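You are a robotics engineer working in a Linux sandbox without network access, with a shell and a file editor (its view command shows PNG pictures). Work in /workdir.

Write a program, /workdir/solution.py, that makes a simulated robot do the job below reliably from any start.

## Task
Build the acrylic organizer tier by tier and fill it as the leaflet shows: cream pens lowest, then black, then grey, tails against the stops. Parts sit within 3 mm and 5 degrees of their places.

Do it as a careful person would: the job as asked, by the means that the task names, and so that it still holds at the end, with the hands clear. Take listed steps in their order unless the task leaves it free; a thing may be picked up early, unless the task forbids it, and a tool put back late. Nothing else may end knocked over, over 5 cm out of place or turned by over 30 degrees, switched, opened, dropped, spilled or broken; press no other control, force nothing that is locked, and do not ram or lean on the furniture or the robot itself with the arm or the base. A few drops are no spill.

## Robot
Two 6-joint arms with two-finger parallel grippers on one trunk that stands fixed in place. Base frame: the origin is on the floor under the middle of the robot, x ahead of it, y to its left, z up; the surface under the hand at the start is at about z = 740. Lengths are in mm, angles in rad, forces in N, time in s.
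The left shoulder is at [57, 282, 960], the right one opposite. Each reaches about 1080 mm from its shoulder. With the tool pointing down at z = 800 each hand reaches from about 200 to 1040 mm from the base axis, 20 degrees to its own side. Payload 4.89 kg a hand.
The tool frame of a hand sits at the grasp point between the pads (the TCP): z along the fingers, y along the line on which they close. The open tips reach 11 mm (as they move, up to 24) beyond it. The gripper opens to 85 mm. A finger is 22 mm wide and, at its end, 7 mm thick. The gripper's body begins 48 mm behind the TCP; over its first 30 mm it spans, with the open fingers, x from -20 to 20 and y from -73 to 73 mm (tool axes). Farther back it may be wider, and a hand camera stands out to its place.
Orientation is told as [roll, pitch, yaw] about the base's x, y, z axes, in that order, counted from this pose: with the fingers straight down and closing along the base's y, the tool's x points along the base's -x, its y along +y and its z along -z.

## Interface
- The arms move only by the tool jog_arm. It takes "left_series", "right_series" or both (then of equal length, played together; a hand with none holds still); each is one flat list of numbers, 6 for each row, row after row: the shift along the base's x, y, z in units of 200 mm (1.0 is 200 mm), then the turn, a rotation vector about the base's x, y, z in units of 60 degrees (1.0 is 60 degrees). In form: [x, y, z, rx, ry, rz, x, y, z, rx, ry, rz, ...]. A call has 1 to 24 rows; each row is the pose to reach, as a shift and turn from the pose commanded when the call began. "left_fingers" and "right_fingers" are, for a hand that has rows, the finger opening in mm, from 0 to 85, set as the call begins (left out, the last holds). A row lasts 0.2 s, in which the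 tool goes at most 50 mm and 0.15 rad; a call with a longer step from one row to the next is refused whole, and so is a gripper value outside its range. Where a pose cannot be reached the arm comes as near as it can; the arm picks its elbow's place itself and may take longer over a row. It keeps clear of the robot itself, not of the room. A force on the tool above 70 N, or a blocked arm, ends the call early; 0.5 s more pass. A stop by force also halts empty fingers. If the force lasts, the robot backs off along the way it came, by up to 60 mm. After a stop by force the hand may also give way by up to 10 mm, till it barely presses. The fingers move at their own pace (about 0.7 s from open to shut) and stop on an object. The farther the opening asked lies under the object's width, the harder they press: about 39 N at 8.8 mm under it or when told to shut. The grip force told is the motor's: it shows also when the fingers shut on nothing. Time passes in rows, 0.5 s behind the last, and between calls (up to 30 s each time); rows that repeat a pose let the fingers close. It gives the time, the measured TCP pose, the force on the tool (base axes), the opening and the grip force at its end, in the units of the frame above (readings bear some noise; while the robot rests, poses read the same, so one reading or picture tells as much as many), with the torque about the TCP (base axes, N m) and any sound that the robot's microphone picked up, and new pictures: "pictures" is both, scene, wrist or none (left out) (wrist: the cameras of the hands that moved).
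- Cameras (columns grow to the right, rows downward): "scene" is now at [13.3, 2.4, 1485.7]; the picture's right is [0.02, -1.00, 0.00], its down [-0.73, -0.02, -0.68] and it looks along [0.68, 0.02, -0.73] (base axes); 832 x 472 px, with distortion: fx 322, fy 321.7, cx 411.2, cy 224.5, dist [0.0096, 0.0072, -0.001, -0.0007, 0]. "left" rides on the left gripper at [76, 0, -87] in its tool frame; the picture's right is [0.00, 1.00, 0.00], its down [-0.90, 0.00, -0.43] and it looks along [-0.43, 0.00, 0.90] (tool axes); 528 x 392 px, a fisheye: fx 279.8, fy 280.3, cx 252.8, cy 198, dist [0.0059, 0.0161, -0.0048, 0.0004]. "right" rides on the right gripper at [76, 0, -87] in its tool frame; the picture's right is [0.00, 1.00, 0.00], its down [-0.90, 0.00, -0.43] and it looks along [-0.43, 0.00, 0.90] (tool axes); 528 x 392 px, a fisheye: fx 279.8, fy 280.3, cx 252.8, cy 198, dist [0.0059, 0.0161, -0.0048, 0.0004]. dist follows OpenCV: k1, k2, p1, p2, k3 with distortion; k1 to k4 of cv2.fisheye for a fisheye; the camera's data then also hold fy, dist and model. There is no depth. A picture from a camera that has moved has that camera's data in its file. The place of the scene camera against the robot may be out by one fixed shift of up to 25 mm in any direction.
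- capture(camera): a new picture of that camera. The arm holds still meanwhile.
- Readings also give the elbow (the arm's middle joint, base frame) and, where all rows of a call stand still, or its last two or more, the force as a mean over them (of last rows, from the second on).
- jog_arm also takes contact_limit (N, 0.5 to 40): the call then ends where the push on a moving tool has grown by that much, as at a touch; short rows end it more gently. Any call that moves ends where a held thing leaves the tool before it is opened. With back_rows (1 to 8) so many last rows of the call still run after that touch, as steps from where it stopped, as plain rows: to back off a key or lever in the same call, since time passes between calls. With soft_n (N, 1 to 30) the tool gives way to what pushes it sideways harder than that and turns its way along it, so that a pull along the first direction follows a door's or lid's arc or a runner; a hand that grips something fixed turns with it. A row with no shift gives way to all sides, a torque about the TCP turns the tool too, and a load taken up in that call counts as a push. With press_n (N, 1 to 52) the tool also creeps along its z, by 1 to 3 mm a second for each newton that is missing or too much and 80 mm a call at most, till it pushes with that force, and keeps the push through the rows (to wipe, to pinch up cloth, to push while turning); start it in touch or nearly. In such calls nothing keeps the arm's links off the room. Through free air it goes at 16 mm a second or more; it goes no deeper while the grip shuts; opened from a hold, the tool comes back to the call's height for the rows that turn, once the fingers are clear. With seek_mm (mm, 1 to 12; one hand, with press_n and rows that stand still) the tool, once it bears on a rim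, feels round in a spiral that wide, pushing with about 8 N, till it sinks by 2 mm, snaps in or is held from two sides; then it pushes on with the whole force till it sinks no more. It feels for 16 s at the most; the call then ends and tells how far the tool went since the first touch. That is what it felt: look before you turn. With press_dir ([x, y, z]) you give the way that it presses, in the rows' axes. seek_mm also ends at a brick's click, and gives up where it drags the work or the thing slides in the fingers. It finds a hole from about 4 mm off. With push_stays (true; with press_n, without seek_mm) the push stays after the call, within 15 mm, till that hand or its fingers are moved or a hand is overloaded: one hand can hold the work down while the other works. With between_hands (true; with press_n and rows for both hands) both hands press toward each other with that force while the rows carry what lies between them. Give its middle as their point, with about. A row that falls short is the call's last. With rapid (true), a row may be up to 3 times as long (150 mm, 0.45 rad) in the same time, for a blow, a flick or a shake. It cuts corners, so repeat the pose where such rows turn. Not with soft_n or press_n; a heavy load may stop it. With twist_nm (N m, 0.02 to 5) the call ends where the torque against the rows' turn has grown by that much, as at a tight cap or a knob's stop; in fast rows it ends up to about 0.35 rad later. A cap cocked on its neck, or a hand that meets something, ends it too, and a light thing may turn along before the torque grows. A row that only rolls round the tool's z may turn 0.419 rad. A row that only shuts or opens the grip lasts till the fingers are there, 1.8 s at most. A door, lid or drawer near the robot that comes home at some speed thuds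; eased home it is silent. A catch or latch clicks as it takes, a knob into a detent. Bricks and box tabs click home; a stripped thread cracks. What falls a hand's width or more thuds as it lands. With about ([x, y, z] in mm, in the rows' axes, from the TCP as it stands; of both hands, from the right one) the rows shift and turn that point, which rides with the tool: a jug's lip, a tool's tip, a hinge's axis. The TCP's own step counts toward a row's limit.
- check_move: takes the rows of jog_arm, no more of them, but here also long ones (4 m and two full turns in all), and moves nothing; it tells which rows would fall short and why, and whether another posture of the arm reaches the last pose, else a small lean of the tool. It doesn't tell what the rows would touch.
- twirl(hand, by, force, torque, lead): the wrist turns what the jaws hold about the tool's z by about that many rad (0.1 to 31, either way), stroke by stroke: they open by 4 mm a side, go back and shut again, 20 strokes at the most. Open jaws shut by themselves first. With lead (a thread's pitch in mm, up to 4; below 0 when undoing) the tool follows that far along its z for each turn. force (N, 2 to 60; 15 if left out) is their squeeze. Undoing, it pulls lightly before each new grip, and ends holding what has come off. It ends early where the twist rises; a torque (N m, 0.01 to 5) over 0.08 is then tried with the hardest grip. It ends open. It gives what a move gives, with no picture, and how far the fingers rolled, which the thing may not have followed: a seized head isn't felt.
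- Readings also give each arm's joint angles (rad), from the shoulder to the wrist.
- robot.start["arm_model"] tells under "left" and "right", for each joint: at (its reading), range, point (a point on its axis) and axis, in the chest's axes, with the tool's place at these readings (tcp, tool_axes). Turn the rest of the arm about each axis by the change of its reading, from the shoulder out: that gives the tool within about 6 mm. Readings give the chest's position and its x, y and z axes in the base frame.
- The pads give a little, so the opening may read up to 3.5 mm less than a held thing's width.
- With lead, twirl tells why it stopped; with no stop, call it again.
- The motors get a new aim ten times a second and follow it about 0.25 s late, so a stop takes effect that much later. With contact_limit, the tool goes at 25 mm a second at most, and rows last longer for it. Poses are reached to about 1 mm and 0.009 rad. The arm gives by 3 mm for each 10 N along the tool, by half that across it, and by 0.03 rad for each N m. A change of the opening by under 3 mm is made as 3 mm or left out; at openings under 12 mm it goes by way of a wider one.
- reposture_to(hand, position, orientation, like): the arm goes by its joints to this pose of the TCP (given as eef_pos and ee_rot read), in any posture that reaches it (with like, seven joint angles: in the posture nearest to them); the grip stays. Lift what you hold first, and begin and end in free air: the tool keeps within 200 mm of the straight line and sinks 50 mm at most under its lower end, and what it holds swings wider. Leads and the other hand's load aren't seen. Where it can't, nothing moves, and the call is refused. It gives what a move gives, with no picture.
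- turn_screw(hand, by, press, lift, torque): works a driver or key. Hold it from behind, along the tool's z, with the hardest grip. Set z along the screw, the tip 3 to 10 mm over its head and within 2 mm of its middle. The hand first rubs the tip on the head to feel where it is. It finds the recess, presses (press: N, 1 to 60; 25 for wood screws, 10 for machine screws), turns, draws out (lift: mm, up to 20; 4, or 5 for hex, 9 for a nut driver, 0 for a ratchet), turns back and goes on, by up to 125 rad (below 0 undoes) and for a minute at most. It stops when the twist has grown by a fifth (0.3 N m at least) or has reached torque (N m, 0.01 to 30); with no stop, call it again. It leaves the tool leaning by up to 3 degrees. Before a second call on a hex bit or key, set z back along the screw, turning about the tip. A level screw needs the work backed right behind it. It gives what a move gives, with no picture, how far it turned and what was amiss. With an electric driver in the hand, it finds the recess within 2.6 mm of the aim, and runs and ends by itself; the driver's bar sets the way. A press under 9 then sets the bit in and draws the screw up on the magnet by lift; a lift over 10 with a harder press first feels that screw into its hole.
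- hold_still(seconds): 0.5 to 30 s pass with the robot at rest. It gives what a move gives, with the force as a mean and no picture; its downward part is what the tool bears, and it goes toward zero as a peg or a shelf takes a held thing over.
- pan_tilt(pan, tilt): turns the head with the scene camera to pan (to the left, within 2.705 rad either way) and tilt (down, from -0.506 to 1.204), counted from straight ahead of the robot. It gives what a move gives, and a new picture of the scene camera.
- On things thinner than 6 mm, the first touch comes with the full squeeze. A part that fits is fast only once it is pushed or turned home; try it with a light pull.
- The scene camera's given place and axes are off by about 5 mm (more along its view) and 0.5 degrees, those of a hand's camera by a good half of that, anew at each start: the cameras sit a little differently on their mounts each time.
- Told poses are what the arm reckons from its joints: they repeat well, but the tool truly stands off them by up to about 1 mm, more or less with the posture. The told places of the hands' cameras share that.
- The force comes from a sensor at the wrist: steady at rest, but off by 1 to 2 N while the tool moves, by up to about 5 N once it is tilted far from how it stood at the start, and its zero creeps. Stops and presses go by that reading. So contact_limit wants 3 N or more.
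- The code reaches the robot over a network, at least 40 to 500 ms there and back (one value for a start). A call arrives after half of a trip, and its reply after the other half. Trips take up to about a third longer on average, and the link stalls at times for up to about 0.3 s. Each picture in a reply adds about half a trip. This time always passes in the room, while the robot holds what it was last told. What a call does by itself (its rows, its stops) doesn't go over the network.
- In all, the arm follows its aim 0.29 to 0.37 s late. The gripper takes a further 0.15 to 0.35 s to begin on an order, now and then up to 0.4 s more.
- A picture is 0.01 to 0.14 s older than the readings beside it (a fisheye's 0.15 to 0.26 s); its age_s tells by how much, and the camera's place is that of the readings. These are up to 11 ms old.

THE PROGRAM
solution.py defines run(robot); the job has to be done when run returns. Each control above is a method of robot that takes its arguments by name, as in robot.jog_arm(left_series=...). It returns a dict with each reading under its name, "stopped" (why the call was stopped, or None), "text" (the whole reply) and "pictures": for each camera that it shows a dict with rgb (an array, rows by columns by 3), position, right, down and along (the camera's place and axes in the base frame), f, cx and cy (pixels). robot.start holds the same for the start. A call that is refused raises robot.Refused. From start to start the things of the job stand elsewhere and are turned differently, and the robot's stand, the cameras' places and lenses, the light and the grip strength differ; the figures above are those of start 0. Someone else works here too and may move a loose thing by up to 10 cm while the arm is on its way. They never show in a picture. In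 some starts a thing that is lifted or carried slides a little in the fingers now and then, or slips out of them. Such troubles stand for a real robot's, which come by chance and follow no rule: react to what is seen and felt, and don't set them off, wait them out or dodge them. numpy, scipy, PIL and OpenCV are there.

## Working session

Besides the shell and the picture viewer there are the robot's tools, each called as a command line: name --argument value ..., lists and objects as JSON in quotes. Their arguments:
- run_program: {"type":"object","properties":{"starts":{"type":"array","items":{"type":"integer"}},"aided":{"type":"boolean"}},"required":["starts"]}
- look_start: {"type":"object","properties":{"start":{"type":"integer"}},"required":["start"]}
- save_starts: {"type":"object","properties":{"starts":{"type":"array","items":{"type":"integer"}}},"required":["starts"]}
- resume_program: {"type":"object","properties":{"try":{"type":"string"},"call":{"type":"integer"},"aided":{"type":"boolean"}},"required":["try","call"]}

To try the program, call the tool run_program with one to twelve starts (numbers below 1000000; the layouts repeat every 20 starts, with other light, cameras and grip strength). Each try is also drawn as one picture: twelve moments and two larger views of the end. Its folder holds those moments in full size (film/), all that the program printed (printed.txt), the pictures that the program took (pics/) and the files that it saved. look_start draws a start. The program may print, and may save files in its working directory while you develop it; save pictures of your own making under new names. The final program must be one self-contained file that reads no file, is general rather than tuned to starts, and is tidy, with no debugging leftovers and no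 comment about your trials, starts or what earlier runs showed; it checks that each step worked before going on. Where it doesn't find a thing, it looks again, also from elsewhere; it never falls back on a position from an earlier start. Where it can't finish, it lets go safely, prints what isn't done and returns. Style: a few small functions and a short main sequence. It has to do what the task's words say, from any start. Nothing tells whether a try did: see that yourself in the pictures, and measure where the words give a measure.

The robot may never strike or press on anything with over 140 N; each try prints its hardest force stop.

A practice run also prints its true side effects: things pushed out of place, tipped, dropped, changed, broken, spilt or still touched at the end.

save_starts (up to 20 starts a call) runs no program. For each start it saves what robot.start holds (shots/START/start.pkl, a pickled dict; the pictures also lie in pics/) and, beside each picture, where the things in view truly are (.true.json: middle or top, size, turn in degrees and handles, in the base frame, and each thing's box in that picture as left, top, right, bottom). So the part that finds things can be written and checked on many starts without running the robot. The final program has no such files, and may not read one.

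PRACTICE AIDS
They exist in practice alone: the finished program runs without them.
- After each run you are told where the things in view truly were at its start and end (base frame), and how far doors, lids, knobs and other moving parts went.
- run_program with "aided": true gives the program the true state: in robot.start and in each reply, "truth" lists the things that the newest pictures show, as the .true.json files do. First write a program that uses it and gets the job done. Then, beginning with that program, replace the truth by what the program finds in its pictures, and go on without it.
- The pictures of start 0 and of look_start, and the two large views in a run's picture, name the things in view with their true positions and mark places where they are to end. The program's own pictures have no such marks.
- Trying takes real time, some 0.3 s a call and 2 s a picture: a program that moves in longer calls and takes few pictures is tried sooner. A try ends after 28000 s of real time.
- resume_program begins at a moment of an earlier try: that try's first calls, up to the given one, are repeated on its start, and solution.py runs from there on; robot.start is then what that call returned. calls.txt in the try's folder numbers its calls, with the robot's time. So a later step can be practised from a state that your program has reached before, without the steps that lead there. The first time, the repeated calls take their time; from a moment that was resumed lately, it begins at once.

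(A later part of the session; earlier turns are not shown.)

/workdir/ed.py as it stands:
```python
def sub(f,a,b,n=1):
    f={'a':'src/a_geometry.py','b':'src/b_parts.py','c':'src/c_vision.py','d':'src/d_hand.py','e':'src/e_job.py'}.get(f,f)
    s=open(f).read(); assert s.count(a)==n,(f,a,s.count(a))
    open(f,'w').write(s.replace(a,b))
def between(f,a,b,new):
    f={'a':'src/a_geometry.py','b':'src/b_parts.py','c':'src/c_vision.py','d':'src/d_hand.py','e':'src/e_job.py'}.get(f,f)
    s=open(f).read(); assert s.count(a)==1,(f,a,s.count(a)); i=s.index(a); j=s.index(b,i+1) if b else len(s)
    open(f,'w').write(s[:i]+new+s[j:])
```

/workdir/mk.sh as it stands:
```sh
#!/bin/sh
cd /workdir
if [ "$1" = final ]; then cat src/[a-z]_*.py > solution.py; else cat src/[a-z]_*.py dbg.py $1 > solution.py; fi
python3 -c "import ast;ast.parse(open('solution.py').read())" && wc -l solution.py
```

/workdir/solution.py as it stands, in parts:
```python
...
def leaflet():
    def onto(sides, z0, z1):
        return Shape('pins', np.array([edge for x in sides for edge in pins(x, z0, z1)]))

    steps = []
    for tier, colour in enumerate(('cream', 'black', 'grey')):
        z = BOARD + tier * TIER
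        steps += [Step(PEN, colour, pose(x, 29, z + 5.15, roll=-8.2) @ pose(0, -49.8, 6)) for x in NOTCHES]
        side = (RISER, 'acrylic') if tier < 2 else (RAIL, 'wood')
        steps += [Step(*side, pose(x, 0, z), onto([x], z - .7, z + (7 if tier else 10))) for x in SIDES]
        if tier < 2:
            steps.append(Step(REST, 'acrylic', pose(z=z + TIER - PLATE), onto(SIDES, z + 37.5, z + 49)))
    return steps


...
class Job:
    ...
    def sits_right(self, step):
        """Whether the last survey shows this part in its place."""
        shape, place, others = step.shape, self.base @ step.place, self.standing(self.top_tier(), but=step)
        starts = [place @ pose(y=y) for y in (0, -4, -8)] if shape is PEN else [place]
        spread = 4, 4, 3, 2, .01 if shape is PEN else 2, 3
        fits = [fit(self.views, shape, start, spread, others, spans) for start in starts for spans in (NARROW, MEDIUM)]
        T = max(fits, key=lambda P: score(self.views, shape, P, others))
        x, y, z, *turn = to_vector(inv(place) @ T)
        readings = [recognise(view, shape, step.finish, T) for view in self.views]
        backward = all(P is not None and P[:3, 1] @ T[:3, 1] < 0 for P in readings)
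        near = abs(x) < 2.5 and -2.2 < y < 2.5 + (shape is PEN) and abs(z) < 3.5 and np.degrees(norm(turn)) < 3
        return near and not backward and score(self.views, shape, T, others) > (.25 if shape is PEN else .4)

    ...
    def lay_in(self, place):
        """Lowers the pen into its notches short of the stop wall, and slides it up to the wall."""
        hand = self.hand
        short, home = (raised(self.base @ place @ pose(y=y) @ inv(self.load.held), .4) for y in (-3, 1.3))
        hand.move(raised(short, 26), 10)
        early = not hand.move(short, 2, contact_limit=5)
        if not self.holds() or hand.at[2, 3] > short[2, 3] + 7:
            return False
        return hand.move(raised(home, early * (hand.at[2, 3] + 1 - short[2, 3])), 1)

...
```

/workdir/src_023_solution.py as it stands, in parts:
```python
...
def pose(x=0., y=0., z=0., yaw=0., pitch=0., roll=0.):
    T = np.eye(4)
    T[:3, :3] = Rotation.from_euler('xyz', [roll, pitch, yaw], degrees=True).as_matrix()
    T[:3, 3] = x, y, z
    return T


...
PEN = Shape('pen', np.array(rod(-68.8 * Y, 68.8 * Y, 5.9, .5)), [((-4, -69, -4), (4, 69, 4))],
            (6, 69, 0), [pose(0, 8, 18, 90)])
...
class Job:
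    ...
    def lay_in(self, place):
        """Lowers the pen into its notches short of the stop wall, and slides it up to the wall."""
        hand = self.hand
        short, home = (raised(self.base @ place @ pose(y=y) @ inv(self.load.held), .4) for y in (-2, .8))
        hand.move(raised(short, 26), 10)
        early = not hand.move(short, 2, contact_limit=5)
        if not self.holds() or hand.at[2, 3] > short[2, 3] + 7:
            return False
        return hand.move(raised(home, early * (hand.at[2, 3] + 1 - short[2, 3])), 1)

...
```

run_program --starts '[5010,5008]' --aided true

```text
start 5010: the program ran to its end; ended at 1086 s after 564 calls; force stops 0; side effects: none; picture: runs/024_start5010/film.png
truly, at the start (base frame, mm): organizer base middle [479.0, 64.0, 760.0], turned 7.0 degrees; sign pen middle [470.0, -282.0, 756.0], turned 92.0 degrees; sign pen middle [623.0, -193.0, 756.0], turned -88.0 degrees; sign pen middle [627.0, -333.0, 756.0], turned 92.0 degrees; sign pen middle [468.0, -226.0, 756.0], turned 92.0 degrees; acrylic riser middle [464.0, 281.0, 769.0], turned -97.0 degrees; acrylic riser middle [599.0, 264.0, 769.0], turned -97.0 degrees; acrylic pen rest middle [477.0, 389.0, 757.0], turned -97.0 degrees; technical pen middle [467.0, -198.0, 756.0], turned 92.0 degrees; technical pen middle [624.0, -249.0, 756.0], turned 92.0 degrees; technical pen middle [471.0, -310.0, 756.0], turned -88.0 degrees; technical pen middle [626.0, -305.0, 756.0], turned 92.0 degrees; acrylic riser middle [459.0, 246.0, 769.0], turned -97.0 degrees; acrylic riser middle [594.0, 229.0, 769.0], turned -97.0 degrees; acrylic pen rest middle [612.0, 371.0, 757.0], turned -97.0 degrees; calligraphy pen middle [469.0, -254.0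, 756.0], turned 92.0 degrees
truly, at the end (base frame, mm): organizer base middle [478.0, 64.0, 760.0], turned 7.0 degrees; sign pen middle [492.0, 47.0, 776.0], turned -173.0 degrees; sign pen middle [466.0, 44.0, 776.0], turned -170.0 degrees; sign pen middle [519.0, 50.0, 776.0], turned -174.0 degrees; sign pen middle [441.0, 41.0, 776.0], turned -172.0 degrees; acrylic riser middle [546.0, 73.0, 825.0], turned -173.0 degrees; acrylic riser middle [407.0, 55.0, 825.0], turned -173.0 degrees; acrylic pen rest middle [477.0, 65.0, 851.0], turned 7.0 degrees; technical pen middle [440.0, 41.0, 818.0], turned -174.0 degrees; technical pen middle [466.0, 44.0, 818.0], turned -171.0 degrees; technical pen middle [492.0, 48.0, 818.0], turned -173.0 degrees; technical pen middle [517.0, 51.0, 818.0], turned -172.0 degrees; acrylic riser middle [408.0, 55.0, 783.0], turned -173.0 degrees; acrylic riser middle [547.0, 73.0, 783.0], turned -173.0 degrees; acrylic pen rest middle [477.0, 64.0, 809.0], turned 7.0 degrees; calligraphy pen middle [466.0, 45.0, 860.0], turned -168.0 degrees

start 5008: the program ran to its end; ended at 1428 s after 614 calls; force stops 0; side effects: none; picture: runs/024_start5008/film.png
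truly, at the start (base frame, mm): organizer base middle [566.0, -19.0, 760.0], turned -175.0 degrees; sign pen middle [512.0, -312.0, 756.0], turned 89.0 degrees; sign pen middle [670.0, -232.0, 756.0], turned -91.0 degrees; sign pen middle [667.0, -371.0, 756.0], turned 89.0 degrees; sign pen middle [513.0, -256.0, 756.0], turned 89.0 degrees; acrylic riser middle [531.0, 218.0, 769.0], turned -91.0 degrees; acrylic riser middle [667.0, 216.0, 769.0], turned -91.0 degrees; acrylic pen rest middle [533.0, 326.0, 757.0], turned -91.0 degrees; technical pen middle [514.0, -228.0, 756.0], turned 89.0 degrees; technical pen middle [669.0, -288.0, 756.0], turned 89.0 degrees; technical pen middle [512.0, -340.0, 756.0], turned -91.0 degrees; technical pen middle [668.0, -343.0, 756.0], turned 89.0 degrees; acrylic riser middle [531.0, 182.0, 769.0], turned -91.0 degrees; acrylic riser middle [667.0, 180.0, 769.0], turned -91.0 degrees; acrylic pen rest middle [669.0, 324.0, 757.0], turned -91.0 degrees; calligraphy pen middle [513.0, -284.0, 756.0], turned 89.0 degrees
truly, at the end (base frame, mm): organizer base middle [567.0, -20.0, 760.0], turned -175.0 degrees; sign pen middle [553.0, -2.0, 776.0], turned 7.0 degrees; sign pen middle [578.0, 0.0, 776.0], turned 5.0 degrees; sign pen middle [527.0, -5.0, 776.0], turned 5.0 degrees; sign pen middle [604.0, 2.0, 776.0], turned 5.0 degrees; acrylic riser middle [498.0, -27.0, 825.0], turned 5.0 degrees; acrylic riser middle [638.0, -14.0, 825.0], turned 5.0 degrees; acrylic pen rest middle [568.0, -21.0, 851.0], turned -175.0 degrees; technical pen middle [604.0, 2.0, 818.0], turned 4.0 degrees; technical pen middle [579.0, -1.0, 818.0], turned 7.0 degrees; technical pen middle [553.0, -3.0, 818.0], turned 5.0 degrees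; technical pen middle [527.0, -6.0, 818.0], turned 6.0 degrees; acrylic riser middle [637.0, -14.0, 783.0], turned 5.0 degrees; acrylic riser middle [498.0, -26.0, 783.0], turned 5.0 degrees; acrylic pen rest middle [567.0, -20.0, 809.0], turned -175.0 degrees; calligraphy pen middle [605.0, 1.0, 860.0], turned 5.0 degrees
```

```bash
cd /workdir && python3 summ.py 024; for d in runs/024_*; do echo $d; grep -E "^ *[0-9]+ +[0-9]+ +(seat|sits|!!!)" $d/log.txt | cut -c11-110 | paste - - | grep pen | grep -v rest; grep FINAL $d/log.txt; done
```

```text
== 024_start5008 installs 20 [' 1427 END real 743']
    181 s4 seat 0.7 0.3 0.0 0.2 -0.3 0.4 12.0 F [-0.1 -0.3  1.5] stops 2
    416 s12 seat -0.1 -0.3 -0.4 -0.3 -0.0 0.3 12.0 F [0.5 0.4 0.4] stops 6
   final off: [('tech', 38.6, -17.4, 78.0, -179.0, 82.0), ('call', 38.6, -17.4, 120.0, -180.0, 82.0)]
== 024_start5010 installs 20 [' 1086 END real 639']
    118 s3 slide pen px 0 true (1.4, 2.7, 0.4) tilt 81
    252 s8 slide pen px 0 true (1.6, 1.8, 2.6) tilt 81
    277 s9 slide pen px 0 true (0.1, 0.5, 2.7) tilt 83
    374 s13 !!!REJECT 476.9 389.2 744.0 0.0 -0.0 -97.0
   final off: [('call', -14.2, -17.4, 120.0, -175.0, 82.0)]
runs/024_start5008
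   seat -0.7 1.4 0.4 0.2 0.1 -0.1 12.0 F [-0.5  0.3  0.1] stops 0	   sits 0 pen 0.5 0.6 0.2 0.7 -0.0 0.2 [0.69, 0.78]
   seat -0.1 1.5 1.3 0.1 -0.2 0.0 12.0 F [-0.9 -0.9  1.8] stops 0	   sits 1 pen 0.4 -0.1 -0.4 1.1 -0.0 0.2 [0.71, 0.74]
   seat -0.6 1.0 0.9 -0.2 -0.1 0.1 12.0 F [-0.6 -2.8  0.4] stops 0	   sits 2 pen 0.0 0.5 0.3 0.6 -0.0 0.5 [0.53, 0.68]
   seat -1.3 0.8 0.5 0.0 -0.0 -0.0 12.0 F [-0.1 -1.5 -0.8] stops 0	   sits 3 pen -0.6 0.7 0.1 0.5 -0.0 0.2 [0.7, 0.71]
   seat -0.7 1.3 0.1 0.2 -0.3 0.0 12.0 F [-0.8  0.5 -0. ] stops 0	   sits 7 pen 0.1 0.6 -0.5 0.3 -0.0 0.4 [0.79, 0.84]
   seat -0.2 0.9 0.5 -0.0 -0.0 -0.0 12.0 F [-0.4 -0.4 -0.6] stops 0	   sits 8 pen 0.0 0.2 -0.1 0.2 -0.0 0.0 [0.8, 0.84]
   seat -0.8 1.7 0.6 0.2 -0.2 0.2 12.0 F [-0.6  0.5 -0.6] stops 0	   sits 9 pen 0.1 0.1 -1.3 0.6 -0.0 0.4 [0.86, 0.88]
   seat -0.5 0.9 0.6 -0.1 -0.1 -0.0 12.0 F [-0.5  0.3 -0.4] stops 0	   sits 10 pen 0.5 0.7 -0.1 0.0 0.0 -0.0 [0.82, 0.81]
   seat -0.9 1.1 0.5 0.1 -0.3 -0.0 12.0 F [-0.6  0.5 -0.3] stops 0	   sits 14 pen 0.1 0.7 0.6 0.2 -0.0 0.4 [0.64, 0.72]
   seat -0.7 1.3 0.7 -0.1 -0.1 0.1 11.6 F [-1.  -0.  -0.5] stops 0	   sits 15 pen 0.2 0.5 0.1 0.1 0.0 -0.0 [0.75, 0.78]
   seat -0.3 1.6 1.1 0.4 -0.1 -0.2 12.0 F [-0.6 -0.2  2.1] stops 0	   sits 16 pen -0.6 0.2 0.3 1.1 -0.0 0.1 [0.87, 0.89]
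   seat -0.7 0.7 0.3 -0.0 -0.2 -0.1 12.0 F [-0.4 -1.1 -0.1] stops 0	   sits 17 pen 0.5 0.9 0.2 0.4 0.0 -0.0 [0.74, 0.64]
 613  1427 FINAL orga(0.0,0.0,20;0,0) sign(-12.7,-19.0,36;-180,82) sign(12.4,-19.2,36;-178,82) sign(38.5,-18.4,36;-180,82) rise(-70.3,0.1,43;-180,0) rise(69.3,-0.0,43;-180,0) rest(0.0,0.0,69;0,0) tech(-38.8,-18.7,78;179,82) tech(-13.6,-17.9,78;-178,82) tech(12.5,-18.2,78;-180,82) tech(38.6,-17.4,78;-179,82) rise(-71.3,0.2,85;-180,0) rise(69.3,1.0,85;-180,0) rest(-0.9,1.1,111;0,0) call(-39.7,-17.6,120;-180,82) call(38.6,-17.4,120;-180,82)
runs/024_start5010
   seat 1.0 0.9 1.0 0.0 -0.2 -0.1 11.9 F [ 0.4 -1.3  0.4] stops 0	   sits 0 pen 0.1 0.5 0.7 -0.0 -0.0 -0.0 [0.65, 0.72]
   seat 0.4 2.2 0.7 0.1 0.2 -0.1 11.9 F [ 0.2 -0.1  0.2] stops 0	   sits 1 pen -0.2 0.5 -0.4 0.6 0.0 -0.1 [0.8, 0.79]
   seat 0.1 0.6 0.6 0.1 0.3 -0.0 11.9 F [0.7 0.4 0.4] stops 1	   sits 2 pen 0.5 0.8 -0.5 0.5 -0.0 0.1 [0.73, 0.7]
   seat 1.3 0.4 0.8 0.1 -0.2 -0.0 11.9 F [ 0.4 -3.8  3.8] stops 0	   sits 3 pen 0.5 1.0 -0.1 0.3 0.0 -0.1 [0.74, 0.64]
   seat 0.9 1.6 0.7 0.1 0.0 -0.1 11.6 F [ 0.3 -0.1  0. ] stops 0	   sits 7 pen -0.0 0.6 0.3 -0.4 0.0 0.4 [0.76, 0.79]
   seat 0.8 1.4 1.0 -0.2 -0.0 0.3 11.6 F [ 0.6 -0.8 -0.1] stops 0	   sits 8 pen -0.6 0.1 -0.4 0.7 -0.0 0.0 [0.79, 0.81]
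   seat 0.5 2.4 0.5 0.2 -0.0 0.0 11.6 F [ 0.7 -0.1 -0.2] stops 0	   sits 9 pen 0.5 -0.2 0.2 0.7 0.0 -0.0 [0.86, 0.79]
   seat 1.2 1.3 0.8 0.1 -0.2 0.3 11.9 F [ 0.4  0.  -0.3] stops 0	   sits 10 pen -0.2 1.0 -0.8 0.4 -0.0 0.2 [0.79, 0.81]
   sits 14 pen 0.3 0.6 0.7 0.2 -0.0 0.2 [0.54, 0.65]	   seat 1.0 1.9 0.0 -0.1 -0.1 -0.1 11.6 F [ 0.5 -0.9 -0.4] stops 0
   sits 15 pen -0.0 0.8 -0.0 -0.0 0.0 0.3 [0.68, 0.77]	   seat 0.6 2.6 -0.0 0.1 0.1 0.2 11.6 F [ 0.5  0.4 -0.5] stops 0
   sits 16 pen 0.5 0.1 0.3 0.5 -0.0 0.0 [0.83, 0.64]	   seat 0.8 1.3 0.6 0.2 0.0 -0.2 11.6 F [ 1.  -0.9  0.2] stops 0
   sits 17 pen -0.1 0.8 -0.1 0.2 0.0 -0.1 [0.61, 0.66]	   seat 0.4 -1.0 -0.0 0.2 -0.0 0.4 11.9 F [ 1.1 -0.3  1.9] stops 1
 563  1086 FINAL orga(0.0,0.0,20;0,0) sign(-39.5,-18.3,36;-179,82) sign(-14.3,-18.4,36;-177,82) sign(11.8,-18.6,36;-180,82) sign(39.0,-18.9,36;179,82) rise(-70.6,-0.4,43;-180,0) rise(69.6,0.5,43;-180,0) rest(-1.0,0.1,69;0,0) tech(-40.5,-18.2,78;179,82) tech(-14.3,-18.4,78;-178,82) tech(11.9,-17.6,78;-180,82) tech(37.1,-17.7,78;-179,82) rise(-71.6,-0.3,85;-180,0) rise(68.6,0.6,85;-180,0) rest(-0.9,1.1,111;0,0) call(-14.2,-17.4,120;-175,82)
```

```bash
cd /workdir && sed -n '/STEP 13/,/STEP 14/p' runs/024_start5010/log.txt | grep -v TRUTH | cut -c1-170; sed -n '/STEP 12/,/STEP 13/p' runs/024_start5008/log.txt | grep -v TRUTH | cut -c1-170; cat rv.py | head -30
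```

```text
 367   715 STEP 13 acrylic pen rest real 418
 369   720   loose v 109 l [(476, 389, 743, 0.49)]
 374   730   tri v [110, 111] 477.0 389.7 744.4 0.1 0.1 -97.0 [0.65, 0.01]
 374   730   !!!REJECT 476.9 389.2 744.0 0.0 -0.0 -97.0
 377   736   loose v 112 l []
 379   743   loose v 113 l [(543, 329, 743, 0.44)]
 384   756   tri v [114, 115] 542.9 329.8 744.8 -0.0 0.0 -94.5 [0.58, 0.74]
 389   763   pick l 11.9 0.5 40.1 28.8 180.0 -0.1 -180.0
 393   769   inhand v 117 px 0 true [([0.2, -0.7, 12.1], 0)]
 393   769   hover 376 0.36 pen rest
 395   774    STOP touch [482.8, 24.5, 867.9] 11.9 [0.5, 0.2, 0.5]
 395   774   seat 0.7 -1.1 0.8 -0.1 -0.0 -0.2 11.9 F [0.5 0.1 0.5] stops 1
 401   782   survey l v [118, 119] 477.5 65.0 740.3 0.0 -0.0 7.6 [0.63, 0.64]
 401   782   sits 13 pen rest -0.1 -0.0 0.4 0.1 0.0 -0.0 [0.63, 0.65]
 401   782 STEP 14 grey pen real 458
 374   890 STEP 12 acrylic riser real 456
 376   895   loose v 110 l []
 378   902   loose v 111 l []
 380   908   loose v 112 l [(531, 219, 744, 0.79)]
 385   925   tri v [113, 114] 532.9 219.2 743.1 -0.6 -0.4 89.2 [0.73, 0.82]
 390   935   pick l 12.0 -0.1 0.0 28.7 179.3 0.4 90.0
 394   942   inhand v 116 px 0 true [([1.0, 1.4, 25.8], 1)]
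 394   942   hover 469 0.59 riser
 396   948    STOP touch [498.7, -25.1, 835.0] 12.0 [-0.5, 0.6, 0.5]
 397   948   slide 0.5 z 835.0
 400   954    STOP touch [497.3, -26.8, 836.0] 12.0 [-0.1, -0.2, 0.9]
 401   954   slide 0.0 z 836.0
 405   960   slide 0.0 z 834.7
 409   965   slide 0.5 z 836.1
 413   972   slide 0.0 z 834.9
 416   978   seat -0.1 -0.3 -0.4 -0.3 -0.0 0.3 12.0 F [0.5 0.4 0.4] stops 6
 423   989   survey l v [122, 123] 568.0 -19.3 740.2 0.0 0.0 -174.7 [0.52, 0.53]
 423   989   sits 12 riser -0.7 0.8 1.0 0.2 -0.4 0.3 [0.75, 0.67]
 423   989 STEP 13 acrylic pen rest real 515
from o2 import *
_V={}
def rviews(run):
    if run not in _V: _V[run]=pickle.load(open(f'runs/{run}/views.pkl','rb'))
    return _V[run]
def rview(run,i,corr=None):
    d=rviews(run)[i]; h=FakeHand(d['gap'],d['correction'] if corr is None else corr); h.bracket=d['bracket']
    v=View(lib.load(sorted([f for f in glob.glob(f'runs/{run}/pics/*.png') if '/000_' not in f],key=lambda f:int(f.split('/')[-1].split('_')[0]))[i]),h); v.id=i; v.truth=d['truth']; return v
def P(x,y,z,r,p,yw): return pose(x,y,z,yw,p,r)
```

```bash
cd /workdir && python3 - <<'E'
from ed import *
sub('e',"pose(0, -49.8, 6)","pose(0, -49.2, 6)")
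sub('e',"for y in (-3, 1.3))","for y in (-3.5, .7))")
sub('e',"""        near = abs(x) < 2.5 and -2.2 < y < 2.5 + (shape is PEN) and abs(z) < 3.5 and np.degrees(norm(turn)) < 3
""","""        low, high = (-2, 3) if shape is PEN else (-2.5, 2.5)
        near = abs(x) < 2.5 and low < y < high and abs(z) < 3.5 and np.degrees(norm(turn)) < 3
""")
sub('e',"Lowers the pen into its notches short of the stop wall, and slides it up to the wall.","Lowers the pen into its notches short of the stop wall, and slides it against the wall.")
E
./mk.sh final; diff src_023_solution.py solution.py; awk 'length>120' solution.py | wc -l; python3 -m pyflakes solution.py 2>/dev/null; rm -rf src_025; cp -r src src_025; cp solution.py src_025_solution.py
```

```text
1087 solution.py
621c621
<         steps += [Step(PEN, colour, pose(x, 29, z + 5.15, roll=-8.2) @ pose(0, -50.8, 6)) for x in NOTCHES]
---
>         steps += [Step(PEN, colour, pose(x, 29, z + 5.15, roll=-8.2) @ pose(0, -49.2, 6)) for x in NOTCHES]
834c834
<         starts = [place @ pose(y=y) for y in (1, -3, -7)] if shape is PEN else [place]
---
>         starts = [place @ pose(y=y) for y in (0, -4, -8)] if shape is PEN else [place]
841c841,842
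<         near = abs(x) < 2.5 and -2.5 < y < 2.5 + 2 * (shape is PEN) and abs(z) < 3.5 and np.degrees(norm(turn)) < 3
---
>         low, high = (-2, 3) if shape is PEN else (-2.5, 2.5)
>         near = abs(x) < 2.5 and low < y < high and abs(z) < 3.5 and np.degrees(norm(turn)) < 3
948c949
<         """Lowers the pen into its notches short of the stop wall, and slides it up to the wall."""
---
>         """Lowers the pen into its notches short of the stop wall, and slides it against the wall."""
950c951
<         short, home = (raised(self.base @ place @ pose(y=y) @ inv(self.load.held), .4) for y in (-2, .8))
---
>         short, home = (raised(self.base @ place @ pose(y=y) @ inv(self.load.held), .4) for y in (-3.5, .7))
0
```

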